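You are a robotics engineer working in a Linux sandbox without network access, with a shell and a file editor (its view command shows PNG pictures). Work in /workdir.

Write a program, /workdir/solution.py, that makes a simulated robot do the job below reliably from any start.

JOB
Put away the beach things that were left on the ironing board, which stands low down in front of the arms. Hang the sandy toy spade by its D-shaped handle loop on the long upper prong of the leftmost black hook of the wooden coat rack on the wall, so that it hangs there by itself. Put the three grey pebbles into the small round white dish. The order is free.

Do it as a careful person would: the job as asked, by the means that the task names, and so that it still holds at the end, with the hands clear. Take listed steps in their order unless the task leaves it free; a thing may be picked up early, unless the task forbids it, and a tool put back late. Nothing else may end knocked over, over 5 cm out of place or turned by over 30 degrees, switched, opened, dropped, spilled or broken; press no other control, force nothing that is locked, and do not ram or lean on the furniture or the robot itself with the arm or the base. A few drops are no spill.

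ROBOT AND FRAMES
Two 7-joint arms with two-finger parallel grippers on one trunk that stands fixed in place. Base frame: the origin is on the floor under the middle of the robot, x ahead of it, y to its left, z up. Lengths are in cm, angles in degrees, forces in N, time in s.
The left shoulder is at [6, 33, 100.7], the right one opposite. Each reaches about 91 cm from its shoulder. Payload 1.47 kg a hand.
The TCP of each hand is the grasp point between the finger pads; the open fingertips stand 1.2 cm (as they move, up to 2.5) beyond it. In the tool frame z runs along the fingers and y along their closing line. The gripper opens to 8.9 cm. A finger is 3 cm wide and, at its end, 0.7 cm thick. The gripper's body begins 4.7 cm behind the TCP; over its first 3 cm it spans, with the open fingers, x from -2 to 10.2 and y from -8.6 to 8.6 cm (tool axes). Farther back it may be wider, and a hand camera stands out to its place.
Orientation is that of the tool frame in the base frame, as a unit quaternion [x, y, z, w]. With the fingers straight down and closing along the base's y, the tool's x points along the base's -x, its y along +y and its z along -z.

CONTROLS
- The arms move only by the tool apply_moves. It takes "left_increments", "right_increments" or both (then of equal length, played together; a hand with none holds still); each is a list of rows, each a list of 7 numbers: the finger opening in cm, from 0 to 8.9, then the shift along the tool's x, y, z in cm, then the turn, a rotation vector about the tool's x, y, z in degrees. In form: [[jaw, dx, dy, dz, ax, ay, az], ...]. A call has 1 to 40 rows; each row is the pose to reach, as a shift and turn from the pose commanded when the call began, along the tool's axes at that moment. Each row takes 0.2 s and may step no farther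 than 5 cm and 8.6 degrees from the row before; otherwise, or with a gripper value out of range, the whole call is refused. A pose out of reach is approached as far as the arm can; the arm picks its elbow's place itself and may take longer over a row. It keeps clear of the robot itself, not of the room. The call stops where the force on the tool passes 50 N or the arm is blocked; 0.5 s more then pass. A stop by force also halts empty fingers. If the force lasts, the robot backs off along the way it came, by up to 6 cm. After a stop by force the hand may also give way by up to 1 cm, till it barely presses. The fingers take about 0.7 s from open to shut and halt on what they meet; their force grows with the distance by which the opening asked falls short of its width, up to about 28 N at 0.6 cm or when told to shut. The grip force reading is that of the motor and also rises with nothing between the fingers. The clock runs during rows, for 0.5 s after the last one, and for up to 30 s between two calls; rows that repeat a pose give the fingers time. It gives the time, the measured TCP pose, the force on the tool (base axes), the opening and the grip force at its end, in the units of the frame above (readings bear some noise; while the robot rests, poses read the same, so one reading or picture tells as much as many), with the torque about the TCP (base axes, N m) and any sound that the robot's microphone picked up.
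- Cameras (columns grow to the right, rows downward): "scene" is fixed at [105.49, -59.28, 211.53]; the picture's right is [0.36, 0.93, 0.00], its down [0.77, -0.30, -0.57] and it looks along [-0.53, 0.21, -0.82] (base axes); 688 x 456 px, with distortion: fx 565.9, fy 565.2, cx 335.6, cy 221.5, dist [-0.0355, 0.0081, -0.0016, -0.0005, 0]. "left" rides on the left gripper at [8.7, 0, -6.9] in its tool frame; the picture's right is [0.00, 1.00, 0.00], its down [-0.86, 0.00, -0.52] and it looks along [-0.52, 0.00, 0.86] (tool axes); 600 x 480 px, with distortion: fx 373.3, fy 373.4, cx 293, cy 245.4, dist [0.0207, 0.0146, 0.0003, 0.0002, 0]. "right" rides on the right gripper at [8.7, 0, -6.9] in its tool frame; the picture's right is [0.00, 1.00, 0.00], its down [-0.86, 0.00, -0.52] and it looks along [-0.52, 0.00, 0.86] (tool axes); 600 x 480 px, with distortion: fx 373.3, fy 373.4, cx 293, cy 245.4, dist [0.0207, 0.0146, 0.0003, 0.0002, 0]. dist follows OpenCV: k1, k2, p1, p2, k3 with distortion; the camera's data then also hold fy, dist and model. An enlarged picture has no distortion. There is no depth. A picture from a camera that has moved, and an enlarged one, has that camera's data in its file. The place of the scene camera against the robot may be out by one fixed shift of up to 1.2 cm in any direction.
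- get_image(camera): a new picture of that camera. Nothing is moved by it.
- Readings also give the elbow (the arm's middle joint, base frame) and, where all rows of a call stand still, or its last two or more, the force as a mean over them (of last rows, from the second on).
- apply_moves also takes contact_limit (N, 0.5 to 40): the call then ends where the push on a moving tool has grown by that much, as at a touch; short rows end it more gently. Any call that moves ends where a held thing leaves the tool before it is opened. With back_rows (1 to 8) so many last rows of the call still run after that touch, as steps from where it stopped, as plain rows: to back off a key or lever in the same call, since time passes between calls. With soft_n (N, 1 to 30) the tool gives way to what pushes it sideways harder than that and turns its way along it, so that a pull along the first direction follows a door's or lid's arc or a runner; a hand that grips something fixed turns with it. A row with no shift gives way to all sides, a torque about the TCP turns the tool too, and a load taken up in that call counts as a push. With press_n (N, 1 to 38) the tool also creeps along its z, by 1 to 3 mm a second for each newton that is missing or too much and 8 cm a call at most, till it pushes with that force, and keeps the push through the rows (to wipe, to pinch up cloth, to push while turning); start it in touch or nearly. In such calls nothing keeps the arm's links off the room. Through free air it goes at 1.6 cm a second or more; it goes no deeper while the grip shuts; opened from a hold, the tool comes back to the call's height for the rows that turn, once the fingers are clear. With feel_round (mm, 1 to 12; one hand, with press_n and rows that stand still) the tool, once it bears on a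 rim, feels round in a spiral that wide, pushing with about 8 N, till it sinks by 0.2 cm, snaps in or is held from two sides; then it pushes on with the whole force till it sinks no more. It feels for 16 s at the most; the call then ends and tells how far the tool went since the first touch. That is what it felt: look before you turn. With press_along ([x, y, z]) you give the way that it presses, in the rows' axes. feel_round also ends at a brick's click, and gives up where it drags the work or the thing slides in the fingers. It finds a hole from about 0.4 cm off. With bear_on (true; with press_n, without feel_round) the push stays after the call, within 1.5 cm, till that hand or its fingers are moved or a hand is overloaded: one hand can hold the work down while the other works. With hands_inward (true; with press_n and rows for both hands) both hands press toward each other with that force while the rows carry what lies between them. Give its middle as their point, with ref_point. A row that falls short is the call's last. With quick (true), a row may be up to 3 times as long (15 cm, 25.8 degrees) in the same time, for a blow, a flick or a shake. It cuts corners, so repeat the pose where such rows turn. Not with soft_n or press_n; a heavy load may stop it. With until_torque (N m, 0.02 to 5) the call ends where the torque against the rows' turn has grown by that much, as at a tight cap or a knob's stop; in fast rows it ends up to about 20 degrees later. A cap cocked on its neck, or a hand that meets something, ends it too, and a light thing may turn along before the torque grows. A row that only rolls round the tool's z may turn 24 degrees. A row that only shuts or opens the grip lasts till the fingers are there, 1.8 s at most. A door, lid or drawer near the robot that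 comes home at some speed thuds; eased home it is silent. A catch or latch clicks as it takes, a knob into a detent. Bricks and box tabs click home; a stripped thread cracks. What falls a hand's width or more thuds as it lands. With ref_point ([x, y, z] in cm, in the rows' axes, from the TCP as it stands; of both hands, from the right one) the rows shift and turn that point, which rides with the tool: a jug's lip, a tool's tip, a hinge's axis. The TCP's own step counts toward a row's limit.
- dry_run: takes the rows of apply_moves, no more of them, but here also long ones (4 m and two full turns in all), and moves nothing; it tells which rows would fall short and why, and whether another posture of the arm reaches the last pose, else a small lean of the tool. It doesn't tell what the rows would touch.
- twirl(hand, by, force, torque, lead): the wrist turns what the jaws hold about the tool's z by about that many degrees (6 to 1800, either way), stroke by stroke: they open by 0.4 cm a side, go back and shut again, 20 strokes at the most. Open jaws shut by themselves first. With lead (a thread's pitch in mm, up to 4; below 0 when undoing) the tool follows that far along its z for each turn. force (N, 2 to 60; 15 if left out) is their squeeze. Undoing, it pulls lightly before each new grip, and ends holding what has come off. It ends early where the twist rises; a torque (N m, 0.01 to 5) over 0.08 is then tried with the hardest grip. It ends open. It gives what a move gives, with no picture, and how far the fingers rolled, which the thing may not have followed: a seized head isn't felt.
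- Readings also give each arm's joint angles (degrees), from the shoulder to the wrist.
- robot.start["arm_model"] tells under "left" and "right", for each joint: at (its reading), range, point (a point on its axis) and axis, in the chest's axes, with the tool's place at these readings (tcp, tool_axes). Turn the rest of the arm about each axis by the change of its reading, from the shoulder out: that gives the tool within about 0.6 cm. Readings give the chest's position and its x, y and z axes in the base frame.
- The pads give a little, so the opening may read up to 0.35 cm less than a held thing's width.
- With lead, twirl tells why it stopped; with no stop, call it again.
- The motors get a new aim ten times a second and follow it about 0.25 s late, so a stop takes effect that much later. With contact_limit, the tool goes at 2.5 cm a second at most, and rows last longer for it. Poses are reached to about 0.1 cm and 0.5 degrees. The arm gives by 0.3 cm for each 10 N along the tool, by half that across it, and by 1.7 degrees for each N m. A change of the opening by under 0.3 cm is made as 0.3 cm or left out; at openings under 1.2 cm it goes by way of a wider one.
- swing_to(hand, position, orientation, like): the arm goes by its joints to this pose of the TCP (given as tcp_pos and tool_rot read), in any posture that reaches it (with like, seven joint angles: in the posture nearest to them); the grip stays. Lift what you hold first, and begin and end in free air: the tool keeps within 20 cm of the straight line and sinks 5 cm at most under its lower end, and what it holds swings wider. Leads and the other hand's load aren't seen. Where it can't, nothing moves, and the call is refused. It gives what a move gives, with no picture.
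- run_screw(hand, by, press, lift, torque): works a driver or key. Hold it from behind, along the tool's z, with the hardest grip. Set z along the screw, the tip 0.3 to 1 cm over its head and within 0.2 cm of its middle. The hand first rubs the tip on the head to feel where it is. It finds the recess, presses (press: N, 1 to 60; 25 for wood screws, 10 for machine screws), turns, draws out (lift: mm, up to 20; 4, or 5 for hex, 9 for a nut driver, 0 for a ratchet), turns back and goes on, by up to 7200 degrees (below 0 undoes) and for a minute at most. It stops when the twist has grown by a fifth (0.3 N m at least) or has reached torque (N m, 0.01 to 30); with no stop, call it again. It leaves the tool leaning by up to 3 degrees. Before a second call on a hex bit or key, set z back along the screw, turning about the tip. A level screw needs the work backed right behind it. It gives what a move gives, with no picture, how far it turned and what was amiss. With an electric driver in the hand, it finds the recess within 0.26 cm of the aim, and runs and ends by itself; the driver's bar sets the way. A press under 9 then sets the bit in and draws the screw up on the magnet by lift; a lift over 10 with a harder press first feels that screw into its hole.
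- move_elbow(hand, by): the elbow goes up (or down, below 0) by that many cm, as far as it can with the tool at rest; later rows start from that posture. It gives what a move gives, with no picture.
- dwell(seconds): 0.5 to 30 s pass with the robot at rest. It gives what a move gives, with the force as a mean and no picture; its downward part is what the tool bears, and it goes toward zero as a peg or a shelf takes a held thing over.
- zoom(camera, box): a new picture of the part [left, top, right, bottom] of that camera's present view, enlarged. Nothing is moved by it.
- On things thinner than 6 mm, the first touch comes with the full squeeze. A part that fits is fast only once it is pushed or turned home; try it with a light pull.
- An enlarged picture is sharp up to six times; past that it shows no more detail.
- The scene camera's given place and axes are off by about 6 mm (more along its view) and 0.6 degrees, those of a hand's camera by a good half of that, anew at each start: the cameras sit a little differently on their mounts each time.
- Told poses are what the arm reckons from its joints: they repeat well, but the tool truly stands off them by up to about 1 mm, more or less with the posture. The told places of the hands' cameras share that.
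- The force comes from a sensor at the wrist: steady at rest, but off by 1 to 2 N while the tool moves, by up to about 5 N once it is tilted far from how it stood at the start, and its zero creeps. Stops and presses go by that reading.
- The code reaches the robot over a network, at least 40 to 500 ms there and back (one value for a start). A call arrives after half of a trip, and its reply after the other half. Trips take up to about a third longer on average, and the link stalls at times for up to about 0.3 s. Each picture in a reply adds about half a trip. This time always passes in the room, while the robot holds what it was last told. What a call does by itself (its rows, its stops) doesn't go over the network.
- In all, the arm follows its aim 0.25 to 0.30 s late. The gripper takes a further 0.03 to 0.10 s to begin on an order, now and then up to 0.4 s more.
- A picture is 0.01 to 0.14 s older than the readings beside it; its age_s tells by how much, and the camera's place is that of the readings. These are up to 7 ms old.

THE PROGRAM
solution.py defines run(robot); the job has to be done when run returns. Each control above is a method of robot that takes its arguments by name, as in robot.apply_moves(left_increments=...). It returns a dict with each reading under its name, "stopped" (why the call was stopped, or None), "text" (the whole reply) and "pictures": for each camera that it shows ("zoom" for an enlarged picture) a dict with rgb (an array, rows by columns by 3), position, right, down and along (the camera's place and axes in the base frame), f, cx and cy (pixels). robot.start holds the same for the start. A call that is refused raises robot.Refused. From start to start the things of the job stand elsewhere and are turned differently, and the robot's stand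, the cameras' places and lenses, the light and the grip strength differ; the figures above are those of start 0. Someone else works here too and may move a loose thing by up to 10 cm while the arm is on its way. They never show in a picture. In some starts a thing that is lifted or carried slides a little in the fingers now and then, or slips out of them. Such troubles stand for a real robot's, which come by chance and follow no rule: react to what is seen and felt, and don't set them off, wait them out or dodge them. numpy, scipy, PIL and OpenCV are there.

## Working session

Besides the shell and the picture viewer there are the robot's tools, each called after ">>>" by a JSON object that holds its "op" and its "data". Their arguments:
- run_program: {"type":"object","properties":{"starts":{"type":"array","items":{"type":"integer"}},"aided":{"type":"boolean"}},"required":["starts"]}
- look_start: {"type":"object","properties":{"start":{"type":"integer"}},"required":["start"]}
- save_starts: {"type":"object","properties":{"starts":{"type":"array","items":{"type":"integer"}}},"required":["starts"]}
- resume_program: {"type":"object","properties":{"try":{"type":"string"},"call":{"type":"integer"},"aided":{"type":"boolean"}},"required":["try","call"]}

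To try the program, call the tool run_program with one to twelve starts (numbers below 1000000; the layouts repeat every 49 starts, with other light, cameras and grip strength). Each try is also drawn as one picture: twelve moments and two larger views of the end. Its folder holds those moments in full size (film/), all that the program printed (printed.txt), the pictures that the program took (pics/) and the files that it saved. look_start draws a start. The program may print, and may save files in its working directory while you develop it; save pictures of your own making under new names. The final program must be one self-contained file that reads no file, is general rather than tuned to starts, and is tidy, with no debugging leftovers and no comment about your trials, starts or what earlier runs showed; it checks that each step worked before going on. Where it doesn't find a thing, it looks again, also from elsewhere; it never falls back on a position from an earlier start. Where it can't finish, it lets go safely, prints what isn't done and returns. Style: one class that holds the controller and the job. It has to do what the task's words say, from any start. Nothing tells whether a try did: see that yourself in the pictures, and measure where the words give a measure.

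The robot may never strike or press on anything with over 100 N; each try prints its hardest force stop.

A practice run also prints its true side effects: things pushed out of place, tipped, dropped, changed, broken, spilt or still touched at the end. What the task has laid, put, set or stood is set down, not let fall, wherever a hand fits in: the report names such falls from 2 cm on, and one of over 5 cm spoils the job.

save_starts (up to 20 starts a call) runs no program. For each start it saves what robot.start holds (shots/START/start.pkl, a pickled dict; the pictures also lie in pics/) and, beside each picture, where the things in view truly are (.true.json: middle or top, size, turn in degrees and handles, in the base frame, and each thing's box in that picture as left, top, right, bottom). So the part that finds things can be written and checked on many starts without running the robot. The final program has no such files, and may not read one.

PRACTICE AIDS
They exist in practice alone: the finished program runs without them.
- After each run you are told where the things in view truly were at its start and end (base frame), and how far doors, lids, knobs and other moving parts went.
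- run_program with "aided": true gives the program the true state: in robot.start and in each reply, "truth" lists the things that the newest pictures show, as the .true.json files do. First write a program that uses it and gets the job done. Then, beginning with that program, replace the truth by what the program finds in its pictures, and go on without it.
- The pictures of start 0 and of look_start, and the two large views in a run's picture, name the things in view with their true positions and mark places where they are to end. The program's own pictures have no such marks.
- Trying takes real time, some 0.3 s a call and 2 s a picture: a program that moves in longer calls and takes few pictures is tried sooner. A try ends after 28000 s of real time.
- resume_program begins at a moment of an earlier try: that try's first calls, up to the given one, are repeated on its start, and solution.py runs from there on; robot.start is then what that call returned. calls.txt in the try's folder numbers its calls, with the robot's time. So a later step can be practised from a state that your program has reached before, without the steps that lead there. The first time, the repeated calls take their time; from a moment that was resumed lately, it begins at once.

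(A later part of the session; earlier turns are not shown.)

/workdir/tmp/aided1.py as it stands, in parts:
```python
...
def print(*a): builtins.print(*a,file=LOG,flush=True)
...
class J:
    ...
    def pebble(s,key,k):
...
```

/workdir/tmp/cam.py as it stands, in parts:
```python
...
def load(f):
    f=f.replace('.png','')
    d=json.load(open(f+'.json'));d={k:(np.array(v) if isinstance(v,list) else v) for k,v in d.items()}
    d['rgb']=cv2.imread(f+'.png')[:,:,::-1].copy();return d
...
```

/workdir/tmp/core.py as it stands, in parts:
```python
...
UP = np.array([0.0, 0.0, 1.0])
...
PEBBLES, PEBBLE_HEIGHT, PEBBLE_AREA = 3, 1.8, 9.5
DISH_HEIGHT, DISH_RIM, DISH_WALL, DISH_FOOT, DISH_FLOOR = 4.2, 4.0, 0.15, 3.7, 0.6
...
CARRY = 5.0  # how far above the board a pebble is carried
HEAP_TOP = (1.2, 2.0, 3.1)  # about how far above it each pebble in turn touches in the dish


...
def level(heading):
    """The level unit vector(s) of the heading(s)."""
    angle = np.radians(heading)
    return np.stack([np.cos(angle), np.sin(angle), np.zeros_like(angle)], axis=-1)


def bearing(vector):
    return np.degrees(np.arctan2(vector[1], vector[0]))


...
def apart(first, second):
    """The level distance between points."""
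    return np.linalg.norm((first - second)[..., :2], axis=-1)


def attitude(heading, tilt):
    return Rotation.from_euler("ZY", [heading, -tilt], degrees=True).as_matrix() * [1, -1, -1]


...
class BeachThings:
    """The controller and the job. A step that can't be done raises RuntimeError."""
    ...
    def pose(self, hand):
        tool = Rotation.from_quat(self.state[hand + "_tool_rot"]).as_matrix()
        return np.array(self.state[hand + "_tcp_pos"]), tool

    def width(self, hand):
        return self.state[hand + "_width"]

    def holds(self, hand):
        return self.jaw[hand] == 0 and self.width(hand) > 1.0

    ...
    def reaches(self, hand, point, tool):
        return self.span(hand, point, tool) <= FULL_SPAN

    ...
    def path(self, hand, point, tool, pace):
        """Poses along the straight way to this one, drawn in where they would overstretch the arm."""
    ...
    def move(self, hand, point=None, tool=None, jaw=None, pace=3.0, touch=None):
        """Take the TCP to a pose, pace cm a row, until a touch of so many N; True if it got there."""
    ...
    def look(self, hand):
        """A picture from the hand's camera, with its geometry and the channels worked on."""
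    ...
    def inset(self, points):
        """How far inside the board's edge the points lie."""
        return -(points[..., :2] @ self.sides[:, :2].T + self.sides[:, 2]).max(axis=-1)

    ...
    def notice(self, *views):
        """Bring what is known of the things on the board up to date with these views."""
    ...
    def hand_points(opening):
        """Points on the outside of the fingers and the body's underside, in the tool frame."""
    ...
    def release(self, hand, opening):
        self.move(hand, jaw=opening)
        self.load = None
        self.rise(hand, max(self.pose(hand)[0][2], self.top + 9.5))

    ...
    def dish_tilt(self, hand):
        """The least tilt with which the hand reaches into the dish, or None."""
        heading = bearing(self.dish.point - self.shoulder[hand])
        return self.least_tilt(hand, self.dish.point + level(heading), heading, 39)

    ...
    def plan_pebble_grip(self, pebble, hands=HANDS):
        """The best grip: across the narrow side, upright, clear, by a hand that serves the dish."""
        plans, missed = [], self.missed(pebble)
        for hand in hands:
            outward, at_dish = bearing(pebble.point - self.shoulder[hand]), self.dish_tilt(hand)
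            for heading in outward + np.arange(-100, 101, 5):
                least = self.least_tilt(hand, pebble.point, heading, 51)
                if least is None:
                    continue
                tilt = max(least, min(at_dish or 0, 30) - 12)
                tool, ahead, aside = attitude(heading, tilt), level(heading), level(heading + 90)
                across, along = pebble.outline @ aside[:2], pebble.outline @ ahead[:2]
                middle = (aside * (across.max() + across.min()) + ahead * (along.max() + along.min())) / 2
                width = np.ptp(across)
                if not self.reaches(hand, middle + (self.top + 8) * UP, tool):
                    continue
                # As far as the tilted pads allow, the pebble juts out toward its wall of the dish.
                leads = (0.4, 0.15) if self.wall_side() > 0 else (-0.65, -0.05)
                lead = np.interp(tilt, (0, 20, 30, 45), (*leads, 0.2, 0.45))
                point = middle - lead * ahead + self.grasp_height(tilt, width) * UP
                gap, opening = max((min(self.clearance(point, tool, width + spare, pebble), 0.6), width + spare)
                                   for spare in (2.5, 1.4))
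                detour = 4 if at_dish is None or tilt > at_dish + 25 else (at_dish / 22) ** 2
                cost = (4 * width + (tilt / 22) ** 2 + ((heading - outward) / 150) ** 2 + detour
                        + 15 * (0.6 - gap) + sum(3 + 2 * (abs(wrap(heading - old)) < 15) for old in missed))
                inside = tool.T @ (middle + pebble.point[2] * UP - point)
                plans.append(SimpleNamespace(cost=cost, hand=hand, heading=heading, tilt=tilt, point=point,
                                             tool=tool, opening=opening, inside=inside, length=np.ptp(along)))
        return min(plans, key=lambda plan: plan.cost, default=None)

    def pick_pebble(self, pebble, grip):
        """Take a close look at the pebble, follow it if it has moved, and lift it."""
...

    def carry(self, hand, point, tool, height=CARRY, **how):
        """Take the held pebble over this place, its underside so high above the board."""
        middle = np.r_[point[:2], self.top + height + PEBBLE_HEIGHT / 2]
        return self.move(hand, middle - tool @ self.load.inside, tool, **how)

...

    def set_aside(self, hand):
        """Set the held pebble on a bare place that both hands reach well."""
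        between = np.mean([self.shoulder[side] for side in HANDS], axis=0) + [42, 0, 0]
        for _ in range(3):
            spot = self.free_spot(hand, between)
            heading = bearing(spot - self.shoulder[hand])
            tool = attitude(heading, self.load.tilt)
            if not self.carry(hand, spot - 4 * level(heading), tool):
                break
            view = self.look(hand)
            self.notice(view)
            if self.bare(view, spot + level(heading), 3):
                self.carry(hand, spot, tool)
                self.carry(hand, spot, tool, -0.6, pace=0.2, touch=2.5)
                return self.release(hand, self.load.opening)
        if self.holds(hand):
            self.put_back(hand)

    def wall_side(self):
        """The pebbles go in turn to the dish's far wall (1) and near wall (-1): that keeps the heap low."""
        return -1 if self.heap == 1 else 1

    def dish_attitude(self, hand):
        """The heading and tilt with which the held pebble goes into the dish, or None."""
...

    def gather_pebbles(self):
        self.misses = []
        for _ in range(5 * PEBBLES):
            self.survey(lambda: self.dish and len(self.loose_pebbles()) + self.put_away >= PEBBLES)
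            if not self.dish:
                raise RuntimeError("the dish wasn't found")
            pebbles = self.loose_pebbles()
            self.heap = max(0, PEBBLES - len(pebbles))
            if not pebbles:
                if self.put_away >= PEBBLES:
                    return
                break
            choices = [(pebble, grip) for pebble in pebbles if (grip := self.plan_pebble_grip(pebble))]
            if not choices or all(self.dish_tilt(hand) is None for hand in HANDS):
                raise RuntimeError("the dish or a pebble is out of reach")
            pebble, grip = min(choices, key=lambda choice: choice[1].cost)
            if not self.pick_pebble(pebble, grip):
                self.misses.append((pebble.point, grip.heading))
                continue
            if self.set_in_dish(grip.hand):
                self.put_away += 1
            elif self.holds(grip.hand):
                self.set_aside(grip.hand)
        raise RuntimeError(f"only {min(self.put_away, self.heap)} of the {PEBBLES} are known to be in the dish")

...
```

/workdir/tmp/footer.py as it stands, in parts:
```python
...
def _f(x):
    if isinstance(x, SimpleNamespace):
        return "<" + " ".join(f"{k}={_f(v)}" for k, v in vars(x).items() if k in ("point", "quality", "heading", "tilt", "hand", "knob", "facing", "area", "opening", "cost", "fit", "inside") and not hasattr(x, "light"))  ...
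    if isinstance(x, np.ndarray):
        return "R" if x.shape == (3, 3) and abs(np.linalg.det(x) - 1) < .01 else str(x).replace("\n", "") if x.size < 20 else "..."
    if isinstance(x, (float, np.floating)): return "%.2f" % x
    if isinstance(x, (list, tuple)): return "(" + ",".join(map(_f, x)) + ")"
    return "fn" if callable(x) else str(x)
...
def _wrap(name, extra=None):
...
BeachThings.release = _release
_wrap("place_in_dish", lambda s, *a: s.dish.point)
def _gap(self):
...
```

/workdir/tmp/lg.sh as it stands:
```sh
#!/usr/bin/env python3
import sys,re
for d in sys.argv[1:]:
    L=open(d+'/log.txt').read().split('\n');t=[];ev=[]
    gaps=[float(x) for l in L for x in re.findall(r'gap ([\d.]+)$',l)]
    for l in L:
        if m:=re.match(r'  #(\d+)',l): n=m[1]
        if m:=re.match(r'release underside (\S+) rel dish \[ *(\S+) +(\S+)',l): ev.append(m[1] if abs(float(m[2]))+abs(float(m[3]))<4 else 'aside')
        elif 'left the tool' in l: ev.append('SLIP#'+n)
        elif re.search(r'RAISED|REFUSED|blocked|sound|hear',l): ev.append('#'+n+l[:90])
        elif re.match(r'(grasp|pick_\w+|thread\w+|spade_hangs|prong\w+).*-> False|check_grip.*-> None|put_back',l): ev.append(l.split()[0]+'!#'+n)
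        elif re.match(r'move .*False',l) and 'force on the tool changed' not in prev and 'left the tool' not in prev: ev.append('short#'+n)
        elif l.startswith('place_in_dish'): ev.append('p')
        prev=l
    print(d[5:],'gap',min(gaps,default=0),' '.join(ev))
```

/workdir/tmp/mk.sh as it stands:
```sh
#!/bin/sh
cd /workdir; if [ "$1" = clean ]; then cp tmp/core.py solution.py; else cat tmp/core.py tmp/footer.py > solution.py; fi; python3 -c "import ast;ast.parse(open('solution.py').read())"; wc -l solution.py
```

View /workdir/tmp/o.png

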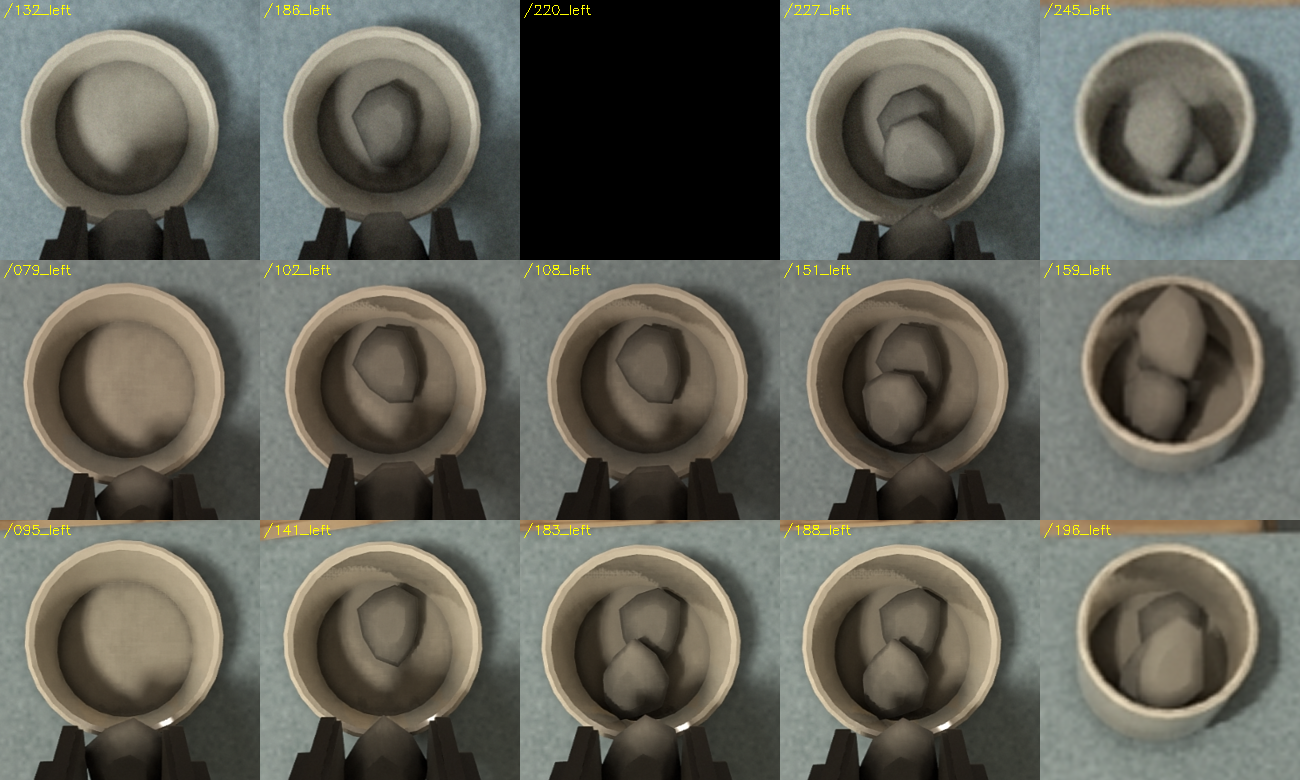

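View /workdir/tmp/o2.png

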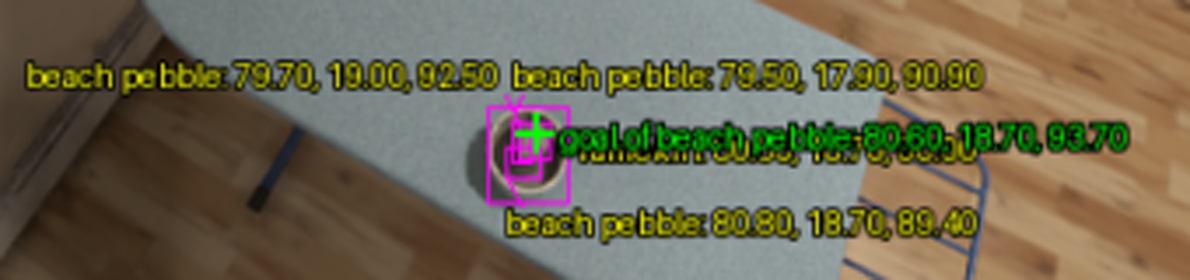

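```bash
cd /workdir && f(){ awk -v a=$2 -v b=$3 '/^  #/{n=substr($1,2)+0} n>=a&&n<=b' runs/018_start$1/log.txt | cut -c1-210 | sed 's/told mount.*//; s/q \[[^]]*\]//; s/gap .*//'; echo; }; f 18 93 99; f 19 119 125; f 29 55 61; f 16 80 90
```

```text
  #93 189s apply right [ 73.54 -20.72  97.44]  w 5.62 F [0.2, 0.3, -0.2]   
  #94 192s apply right [ 73.6  -20.69  90.95]  w 5.62 F [0.1, 0.2, 0.0]   
  #95 193s apply right [ 73.6  -20.69  90.93]  w 0.0 F [0.1, 0.1, 0.1]   
  #96 195s apply right [ 73.6  -20.69  90.93]  w 5.62 F [0.3, 0.1, 0.3]   
  #97 196s apply right [ 73.61 -20.71  97.44]  w 5.62 F [0.1, 0.2, 0.1]   
grasp (right,<cost=16.51 hand=right heading=85.43 tilt=18 point=[ 73.59 -20.71  90.88] opening=5.61 inside=[-0.46 -0.    1.98]>,1.50,5.20) -> False  
pick_pebble (<point=[ 73.69 -20.53  88.85] area=9.26>,<cost=15.15 hand=right heading=90.46 tilt=18 point=[ 73.36 -20.73  90.89] opening=5.26 inside=[-0.47 -0.    2.  ]>) -> False  
  #98 200s apply right [ 33.9  -29.87 123.63]  w 8.89 F [-0.2, 0.4, 0.0]   
  #99 202s apply left [ 53.26  16.92 125.43]  w 8.89 F [-0.4, 0.3, 0.2]   

  #119 265s apply left [84.89  8.65 97.47]  w 6.24 F [0.2, -0.2, 0.4]   
  #120 269s apply left [84.8   8.78 90.83]  w 6.24 F [0.1, 0.1, 0.1]   
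  #121 270s apply left [84.82  8.75 90.86]  w 0.0 F [0.2, 0.0, 0.1]   
  #122 272s apply left [84.82  8.74 90.87]  w 6.2 F [0.3, 0.1, -0.1]   
  #123 273s apply left [84.76  8.67 97.44]  w 6.2 F [0.3, 0.0, -0.1]   
grasp (left,<cost=19.21 hand=left heading=-37.21 tilt=39 point=[84.82  8.69 90.87] opening=6.22 inside=[-0.99 -0.    1.78]>,1.50,5.20) -> False  
pick_pebble (<point=[85.2   8.47 88.86] area=8.62>,<cost=18.61 hand=left heading=7.55 tilt=42 point=[84.99  8.01 90.86] opening=5.94 inside=[-1.04  0.    1.76]>) -> False  
  #124 278s apply left [ 34.05  30.05 123.78]  w 8.88 F [0.6, 0.1, -0.3]   
  #125 280s swing left [ 34.05  30.02 123.73]  w 8.88 F [0.2, -0.1, -0.2]   

  #55 116s apply left [78.17 23.97 97.51]  w 5.61 F [0.0, -0.6, -0.2]   
  #56 119s apply left [78.18 23.89 90.84]  w 5.61 F [0.1, -0.6, -0.2]   
  #57 120s apply left [78.17 23.89 90.86]  w 0.0 F [0.2, -0.6, -0.1]   
  #58 122s apply left [78.17 23.89 90.86]  w 5.52 F [0.1, -0.4, -0.2]   
  #59 124s apply left [78.09 23.98 97.47]  w 5.52 F [0.1, -0.4, -0.1]   
grasp (left,<cost=14.82 hand=left heading=37.77 tilt=18 point=[78.2  23.89 90.91] opening=5.55 inside=[-0.46 -0.    1.99]>,1.50,5.20) -> False  
pick_pebble (<point=[78.37 23.82 88.88] area=8.67>,<cost=13.70 hand=left heading=37.87 tilt=18 point=[78.21 24.02 90.92] opening=5.27 inside=[-0.47 -0.    2.  ]>) -> False  
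  #60 129s apply left [ 33.95  29.81 123.51]  w 8.89 F [0.1, 0.0, -0.1]   
  #61 132s apply left [ 58.13  16.6  125.47]  w 8.89 F [-0.2, -1.4, 0.1]   

  #80 look left settle [0. 0. 0.] 
notice (<>) -> None (dish,<point=[80.52 15.62 88.02] quality=0.58>,spade,None,(<point=[ 83.18 -16.81  88.92] area=9.94>)) 0.2cpu
dish_attitude (left) -> (6.84,24)  
place_in_dish (left,6.84,24,-1) -> [79.23 15.47 88.02] [80.52 15.62 88.02] 
  #81 172s apply left [79.35 15.48 95.95]  w 3.15 F [-0.4, 0.7, 0.7]   
  #82 177s apply left [79.42 15.42 93.57]  w 3.15 F [-1.0, 0.8, 1.9] stopped in row 20 (left hand): the force on the tool changed by as much as   
move (left,[79.37 15.48 90.9 ],R) -> False  
  #83 178s apply left [79.34 15.53 96.03]  w 3.15 F [-0.5, 0.8, 0.5]   
dish_attitude (left) -> (6.84,24)  
  #84 179s apply left [75.71 15.03 96.02]  w 3.15 F [-0.6, 0.9, 0.7]   
  #85 look left settle [0. 0. 0.] 
notice (<>) -> None (dish,<point=[80.52 15.67 88.02] quality=0.58>,spade,None,(<point=[ 83.18 -16.81  88.92] area=9.94>)) 0.2cpu
dish_attitude (left) -> (6.87,24)  
place_in_dish (left,6.87,24,1) -> [80.62 15.68 88.02] [80.52 15.67 88.02] 
  #86 181s apply left [80.73 15.69 95.97]  w 3.15 F [-0.7, 0.9, 0.7]   
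  #87 186s apply left [80.79 15.67 93.64]  w 3.15 F [-0.6, 1.1, 1.8] stopped in row 18 (left hand): the force on the tool changed by as much as   
move (left,[80.76 15.7  90.9 ],R) -> False  
release underside 2.64 rel dish [ 0.13 -0.02  3.54]
  #88 187s apply left [80.79 15.66 93.64]  w 3.72 F [-0.4, 0.9, 1.2]   
  #89 188s apply left [80.8  15.7  97.51]  w 3.72 F [-0.8, 0.4, 0.9]   
set_in_dish (left) -> True  
  #90 193s apply left [ 33.95  29.88 123.8 ]  w 8.89 F [0.0, -0.5, 0.4]   
```

```bash
cd /workdir && f(){ awk -v a=$2 -v b=$3 '/^  #/{n=substr($1,2)+0} n>=a&&n<=b' runs/018_start$1/log.txt | grep "^notice" | cut -c1-330; echo; }; f 18 88 104; f 19 114 131; f 29 50 66; ls runs/018_start18/pics | grep png | tail -12 | tr '\n' ' '; sed -n 93,98p runs/018_start18/calls.txt | cut -c1-200
```

```text
notice (<>,<>) -> None (dish,<point=[76.24 10.01 87.95] quality=0.72>,spade,None,(<point=[ 73.35 -20.55  88.85] area=8.20>)) 0.5cpu
notice (<>) -> None (dish,<point=[76.24 10.01 87.95] quality=0.72>,spade,None,(<point=[ 73.69 -20.53  88.85] area=9.26>)) 0.2cpu
notice (<>,<>) -> None (dish,<point=[76.19 10.01 87.95] quality=0.73>,spade,None,(<point=[ 81.03 -20.05  88.85] area=9.01>)) 0.4cpu

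notice (<>,<>) -> None (dish,<point=[80.7  18.67 87.96] quality=0.70>,spade,None,(<point=[86.38 -6.72 88.86] area=6.24>,<point=[85.38  8.06 88.86] area=7.74>)) 0.3cpu
notice (<>) -> None (dish,<point=[80.7  18.67 87.96] quality=0.70>,spade,None,(<point=[86.38 -6.72 88.86] area=6.24>,<point=[85.2   8.47 88.86] area=8.62>)) 0.1cpu
notice (<>,<>) -> None (dish,<point=[80.75 18.72 87.96] quality=0.70>,spade,None,(<point=[86.4  -6.75 88.86] area=6.06>,<point=[77.45 10.5  88.86] area=7.73>)) 0.3cpu

notice (<>,<>) -> None (dish,<point=[81.64  8.89 87.98] quality=0.70>,spade,None,(<point=[ 86.28 -10.99  88.88] area=9.02>,<point=[78.55 23.93 88.88] area=6.66>,<point=[ 84.53 -20.85  88.88] area=8.01>)) 0.4cpu
notice (<>) -> None (dish,<point=[81.64  8.89 87.98] quality=0.70>,spade,None,(<point=[ 86.28 -10.99  88.88] area=9.02>,<point=[78.37 23.82 88.88] area=8.67>,<point=[ 84.53 -20.85  88.88] area=8.01>)) 0.2cpu
notice (<>,<>) -> None (dish,<point=[81.54  8.94 87.98] quality=0.70>,spade,None,(<point=[ 84.61 -20.89  88.88] area=8.16>,<point=[ 86.29 -11.05  88.88] area=9.36>,<point=[75.59 17.72 88.88] area=6.79>)) 0.4cpu

091_right.png 095_left.png 102_left.png 111_left.png 113_right.png 117_right.png 126_left.png 128_right.png 132_right.png 139_right.png 147_left.png 149_right.png 93 188.6 s apply_moves
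94 192.1 s apply_moves
95 193.4 s apply_moves
96 194.6 s apply_moves
97 196.2 s apply_moves
98 200.3 s apply_moves
```

```bash
cd /workdir && python3 - <<'E'
s=open('tmp/core.py').read()
def rep(a,b,n=1):
    global s
    assert s.count(a)==n,(a,s.count(a)); s=s.replace(a,b)
rep('''HEAP_TOP = (1.2, 2.0, 3.1)  # about how far above it each pebble in turn touches in the dish
''','''DISH_SIDES = (0, 180, 90, -90)  # the pebbles go in turn to these sides: that keeps the heap low
HEAP_TOP = (1.2, 2.0, 2.7)  # about how far above the board each of them touches
''')
rep('''leads = (0.4, 0.15) if self.wall_side() > 0 else (-0.65, -0.05)''','''leads = (-0.65, -0.05) if DISH_SIDES[self.heap] == 180 else (0.4, 0.15)''')
rep('''                inside = tool.T @ (middle + pebble.point[2] * UP - point)
                plans.append(SimpleNamespace(cost=cost, hand=hand, heading=heading, tilt=tilt, point=point,
                                             tool=tool, opening=opening, inside=inside, length=np.ptp(along)))
''','''                inside = tool.T @ (middle + pebble.point[2] * UP - point)
                girth = np.c_[pebble.outline - middle[:2], np.zeros(len(across))]
                body = inside + np.vstack([girth, girth / 3 - PEBBLE_HEIGHT / 2 * UP]) @ tool
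                plans.append(SimpleNamespace(cost=cost, hand=hand, heading=heading, tilt=tilt, point=point,
                                             tool=tool, opening=opening, inside=inside, body=body))
''')
a=s.index('    def carry(self'); b=s.index('    def set_aside(self')
s=s[:a]+'''    def lowest(self, hand, tool):
        """The height over the TCP of the lowest point of the fingers and the pebble in them."""
        return (np.vstack([self.hand_points(self.width(hand)), self.load.body]) @ tool[2]).min()

    def underside(self, hand):
        tcp, tool = self.pose(hand)
        return tcp[2] + self.lowest(hand, tool) - self.top

    def carry(self, hand, point, tool, height=CARRY, **how):
        """Take the held pebble over this place, its underside so high above the board."""
        over = point - tool @ self.load.inside
        return self.move(hand, np.r_[over[:2], self.top + height - self.lowest(hand, tool)], tool, **how)

'''+s[b:]
a=s.index('    def wall_side(self'); b=s.index('    def gather_pebbles(self')
s=s[:a]+'''    def dish_attitude(self, hand, heading, places):
        """The tool at this heading, leaning outward as far as it must to work at these places; or None."""
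        outward = bearing(self.dish.point - self.shoulder[hand])
        for lean in range(0, 40, 3):
            tilt = max(0, self.load.tilt - 15 - lean * np.cos(np.radians(heading - outward)))
            tool = attitude(outward, lean) @ attitude(outward, 0).T @ attitude(heading, tilt)
            if all(self.reaches(hand, place + 9 * UP, tool) for place in places):
                return tool
        return None

    def plan_placing(self, hand, side):
        """How the held pebble gets nearest to this side of the dish, with the fingers clear of the rim."""
        if self.dish_tilt(hand) is None or self.width(hand) > 3.9:
            return None
        way = level(bearing(self.dish.point - sum(self.shoulder.values()) / 2) + side)
        offsets = np.array(list(product(*[np.arange(-1.8, 1.85, 0.1)] * 2, [0])))
        outward, fingers = bearing(self.dish.point - self.shoulder[hand]), self.hand_points(self.width(hand))
        plans = []
        for heading in outward + np.arange(-120, 121, 10):
            lookout = self.dish.point - 4.5 * level(heading)
            tool = self.dish_attitude(hand, heading, (self.dish.point + 1.5 * way, lookout))
            if tool is None:
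                continue
            low = fingers @ tool[2] - self.lowest(hand, tool) + HEAP_TOP[self.heap] < DISH_HEIGHT
            points = (np.vstack([fingers[low], self.load.body]) - self.load.inside) @ tool.T
            spread = apart(points, -offsets[:, None]).max(axis=1)
            costs = 4 * np.maximum(0, spread - (DISH_RIM - DISH_WALL - 0.25)) - offsets @ way
            cost = (costs.min() + 0.5 * max(0, 2.5 - self.inset(lookout)) + 2 * (1 + tool[2, 2])
                    + 0.3 * (1 - abs(level(heading) @ way)))
            plans.append(SimpleNamespace(cost=cost, heading=heading, tool=tool, lookout=lookout,
                                         offset=offsets[np.argmin(costs)]))
        return min(plans, key=lambda plan: plan.cost, default=None)

    def sight_dish(self, hand, side):
        """Carry the pebble up to the dish and measure where that stands; gives the plan_placing.

        If the dish doesn't show there, it is looked for from higher up.
        """
        for _ in range(4):
            plan, expected = self.plan_placing(hand, side), self.dish
            if plan is None or not self.carry(hand, plan.lookout, plan.tool):
                return None
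            self.notice(self.look(hand))
            if self.dish is expected:
                outward = bearing(expected.point - self.shoulder[hand])
                self.carry(hand, expected.point - 5 * level(outward), attitude(outward, 33), CARRY + 9)
                self.notice(self.look(hand))
                if self.dish is expected or not self.holds(hand):
                    return None
            elif apart(self.dish.point, expected.point) < 1:
                return plan
        return None

    def set_in_dish(self, hand):
        """Lower the held pebble into the dish till it touches, and let go; True if that was done.

        Where it touches too high, the next side is tried, and then the lower of the two.
        """
        felt = dict.fromkeys(DISH_SIDES[self.heap:self.heap + 2], -np.inf)
        for slack in (0.55, 0.8, 1.3):
            side = min(felt, key=felt.get)
            plan = self.sight_dish(hand, side)
            if plan is None:
                return False
            place = self.dish.point + plan.offset
            if not self.carry(hand, place, plan.tool, pace=1.5):
                return False
            self.carry(hand, place, plan.tool, -0.1, pace=0.15, touch=2.5)
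            felt[side] = self.underside(hand) if self.underside(hand) > DISH_FLOOR / 2 else np.inf
            if not self.holds(hand) or felt[side] < HEAP_TOP[self.heap] + slack:
                self.release(hand, max(self.width(hand), 3.0) + 0.6)
                return True
            self.carry(hand, place, plan.tool, pace=1.0)
        return False

'''+s[b:]
open('tmp/core.py','w').write(s)
f=open('tmp/footer.py').read()
f=f.replace(' dish_attitude ',' ').replace('_wrap("place_in_dish", lambda s, *a: s.dish.point)','_wrap("sight_dish", lambda s, *a: s.dish.point)').replace('"fit", "inside")','"fit", "inside", "offset")')
open('tmp/footer.py','w').write(f)
g=open('tmp/lg.sh').read().replace("l.startswith('place_in_dish')","l.startswith('sight_dish')"); open('tmp/lg.sh','w').write(g)
E
cat > tmp/t11.py <<'E'
import sys,pickle,time; sys.path.insert(0,'/workdir/tmp')
from core import *
np.set_printoptions(precision=2,suppress=True)
b=BeachThings(SimpleNamespace(start=pickle.load(open('/workdir/shots/19/start.pkl','rb'))))
b.top=87.9; h=ConvexHull([(50,-50),(88,-50),(88,50),(50,50)]); b.corners,b.sides=h.points,h.equations
for dish in ((56,20),(68,9),(76,10),(81,19),(83.2,12.2)):
  for peb in ((61,0),(76,12)):
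    b.dish=SimpleNamespace(point=np.r_[dish,87.9])
    for b.heap in range(3):
        a=np.radians(np.arange(0,360,30)); o=np.c_[2.2*np.cos(a),1.6*np.sin(a)]@np.array([[.94,-.34],[.34,.94]])+peb
        p=SimpleNamespace(point=np.r_[peb,88.8],outline=o)
        g=b.plan_pebble_grip(p); b.load=g; b.state[g.hand+'_width']=3.15
        t=time.time(); q=b.plan_placing(g.hand,DISH_SIDES[b.heap])
        print(dish,peb,b.heap,g.hand[0],'tilt',g.tilt,'->',q and ('head %.0f lean %.0f roll %.0f'%(q.heading,np.degrees(np.arccos(-q.tool[2,2])),np.degrees(np.arcsin(q.tool[2,1]))),q.offset[:2],round(float(q.cost),2),round(float(b.lowest(g.hand,q.tool)-(q.tool@g.inside)[2]),2)),'%.2fs'%(time.time()-t))
E
python3 tmp/t11.py
```

```text
(56, 20) (61, 0) 0 l tilt 0 -> ('head 45 lean 0 roll 0', array([1.1, 0.9]), -1.33, -0.9) 0.48s
(56, 20) (61, 0) 1 l tilt 0 -> ('head 45 lean 0 roll 0', array([-1.2, -0.8]), -1.39, -0.9) 0.28s
(56, 20) (61, 0) 2 l tilt 0 -> ('head 105 lean 0 roll 0', array([-0.3,  1.4]), -1.4, -0.9) 0.19s
(56, 20) (76, 12) 0 l tilt 15 -> ('head -135 lean 0 roll 0', array([1.1, 1. ]), -1.36, -1.06) 0.31s
(56, 20) (76, 12) 1 l tilt 15 -> ('head 45 lean 0 roll 0', array([-1.3, -0.8]), -1.48, -1.06) 0.14s
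(56, 20) (76, 12) 2 l tilt 15 -> ('head -65 lean 0 roll 0', array([-0.7,  1.3]), -1.47, -1.06) 0.10s
(68, 9) (61, 0) 0 l tilt 0 -> ('head 19 lean 3 roll 2', array([1.4, 0.3]), -1.42, -0.93) 0.27s
(68, 9) (61, 0) 1 l tilt 0 -> ('head 19 lean 0 roll 0', array([-1.5, -0.1]), -1.43, -0.9) 0.17s
(68, 9) (61, 0) 2 l tilt 0 -> ('head 99 lean 6 roll 5', array([-0.2,  1.4]), -1.4, -0.96) 0.11s
(68, 9) (76, 12) 0 l tilt 15 -> ('head -141 lean 5 roll -5', array([1.2, 0.8]), -1.18, -1.06) 0.17s
(68, 9) (76, 12) 1 l tilt 15 -> ('head -1 lean 0 roll 0', array([-1.5, -0.3]), -1.52, -1.06) 0.14s
(68, 9) (76, 12) 2 l tilt 15 -> ('head -71 lean 0 roll 0', array([-0.5,  1.4]), -1.45, -1.06) 0.11s
(76, 10) (61, 0) 0 l tilt 6 -> ('head 22 lean 18 roll 11', array([1.2, 0.5]), -1.15, -1.38) 0.22s
(76, 10) (61, 0) 1 l tilt 6 -> ('head 12 lean 12 roll 6', array([-1.4, -0.2]), -1.37, -1.03) 0.15s
(76, 10) (61, 0) 2 l tilt 6 -> ('head 92 lean 18 roll 17', array([0. , 1.3]), -1.16, -1.35) 0.11s
(76, 10) (76, 12) 0 l tilt 42 -> ('head -108 lean 34 roll -21', array([1.1, 1. ]), -0.73, -1.65) 0.28s
(76, 10) (76, 12) 1 l tilt 42 -> ('head 2 lean 27 roll 0', array([-1.7, -0.1]), -1.48, -1.02) 0.11s
(76, 10) (76, 12) 2 l tilt 42 -> ('head -68 lean 27 roll 0', array([-0.6,  1.8]), -1.64, -1.02) 0.08s
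(81, 19) (61, 0) 0 l tilt 12 -> ('head 19 lean 24 roll 12', array([1. , 0.3]), -0.84, -1.4) 0.17s
(81, 19) (61, 0) 1 l tilt 12 -> ('head 9 lean 18 roll 6', array([-1.4, -0.2]), -1.31, -1.06) 0.13s
(81, 19) (61, 0) 2 l tilt 12 -> ('head 109 lean 28 roll 28', array([0. , 1.5]), -1.21, -1.62) 0.10s
(81, 19) (76, 12) 0 l tilt 15 -> ('head -121 lean 28 roll -28', array([1. , 0.5]), -0.77, -1.51) 0.17s
(81, 19) (76, 12) 1 l tilt 15 -> ('head 9 lean 18 roll 6', array([-1.3, -0.6]), -1.31, -1.04) 0.13s
(81, 19) (76, 12) 2 l tilt 15 -> ('head -71 lean 18 roll -16', array([-0.4,  1.4]), -1.31, -1.25) 0.10s
(83.2, 12.2) (61, 0) 0 l tilt 18 -> ('head 15 lean 33 roll 16', array([0.9, 0. ]), -0.5, -1.53) 0.14s
(83.2, 12.2) (61, 0) 1 l tilt 18 -> ('head 5 lean 27 roll 9', array([-1.4, -0.2]), -1.2, -1.21) 0.10s
(83.2, 12.2) (61, 0) 2 l tilt 18 -> ('head -65 lean 27 roll -20', array([0.2, 1.6]), -1.32, -1.53) 0.09s
(83.2, 12.2) (76, 12) 0 l tilt 18 -> ('head 15 lean 33 roll 16', array([0.9, 0. ]), -0.49, -1.54) 0.14s
(83.2, 12.2) (76, 12) 1 l tilt 18 -> ('head 5 lean 27 roll 9', array([-1.4, -0.4]), -1.23, -1.21) 0.11s
(83.2, 12.2) (76, 12) 2 l tilt 18 -> ('head -65 lean 27 roll -20', array([0.2, 1.5]), -1.21, -1.54) 0.09s
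```

```bash
cd /workdir && python3 - <<'E'
s=open('tmp/core.py').read()
a='''                    + 0.3 * (1 - abs(level(heading) @ way)))
'''
b='''                    + 0.3 * (1 - abs(level(heading) @ way)) + 0.3 * ((heading - outward) / 120) ** 2)
'''
assert a in s; s=s.replace(a,b); open('tmp/core.py','w').write(s)
E
python3 tmp/t11.py | awk 'NR%3==1' ; tmp/mk.sh
```

```text
(56, 20) (61, 0) 0 l tilt 0 -> ('head 35 lean 0 roll 0', array([1.3, 0.6]), -1.27, -0.9) 0.50s
(56, 20) (76, 12) 0 l tilt 15 -> ('head -135 lean 0 roll 0', array([1.1, 1. ]), -1.06, -1.06) 0.31s
(68, 9) (61, 0) 0 l tilt 0 -> ('head 9 lean 3 roll 1', array([1.4, 0.2]), -1.39, -0.93) 0.46s
(68, 9) (76, 12) 0 l tilt 15 -> ('head -141 lean 5 roll -5', array([1.2, 0.8]), -0.88, -1.06) 0.31s
(76, 10) (61, 0) 0 l tilt 6 -> ('head 22 lean 18 roll 11', array([1.2, 0.5]), -1.12, -1.38) 0.43s
(76, 10) (76, 12) 0 l tilt 42 -> ('head -108 lean 34 roll -21', array([1.1, 1. ]), -0.56, -1.65) 0.33s
(81, 19) (61, 0) 0 l tilt 12 -> ('head 19 lean 24 roll 12', array([1. , 0.3]), -0.82, -1.4) 0.39s
(81, 19) (76, 12) 0 l tilt 15 -> ('head 9 lean 24 roll 8', array([0.9, 0.1]), -0.68, -1.22) 0.38s
(83.2, 12.2) (61, 0) 0 l tilt 18 -> ('head 15 lean 33 roll 16', array([0.9, 0. ]), -0.48, -1.53) 0.17s
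(83.2, 12.2) (76, 12) 0 l tilt 18 -> ('head 15 lean 33 roll 16', array([0.9, 0. ]), -0.48, -1.54) 0.28s
1149 solution.py
```

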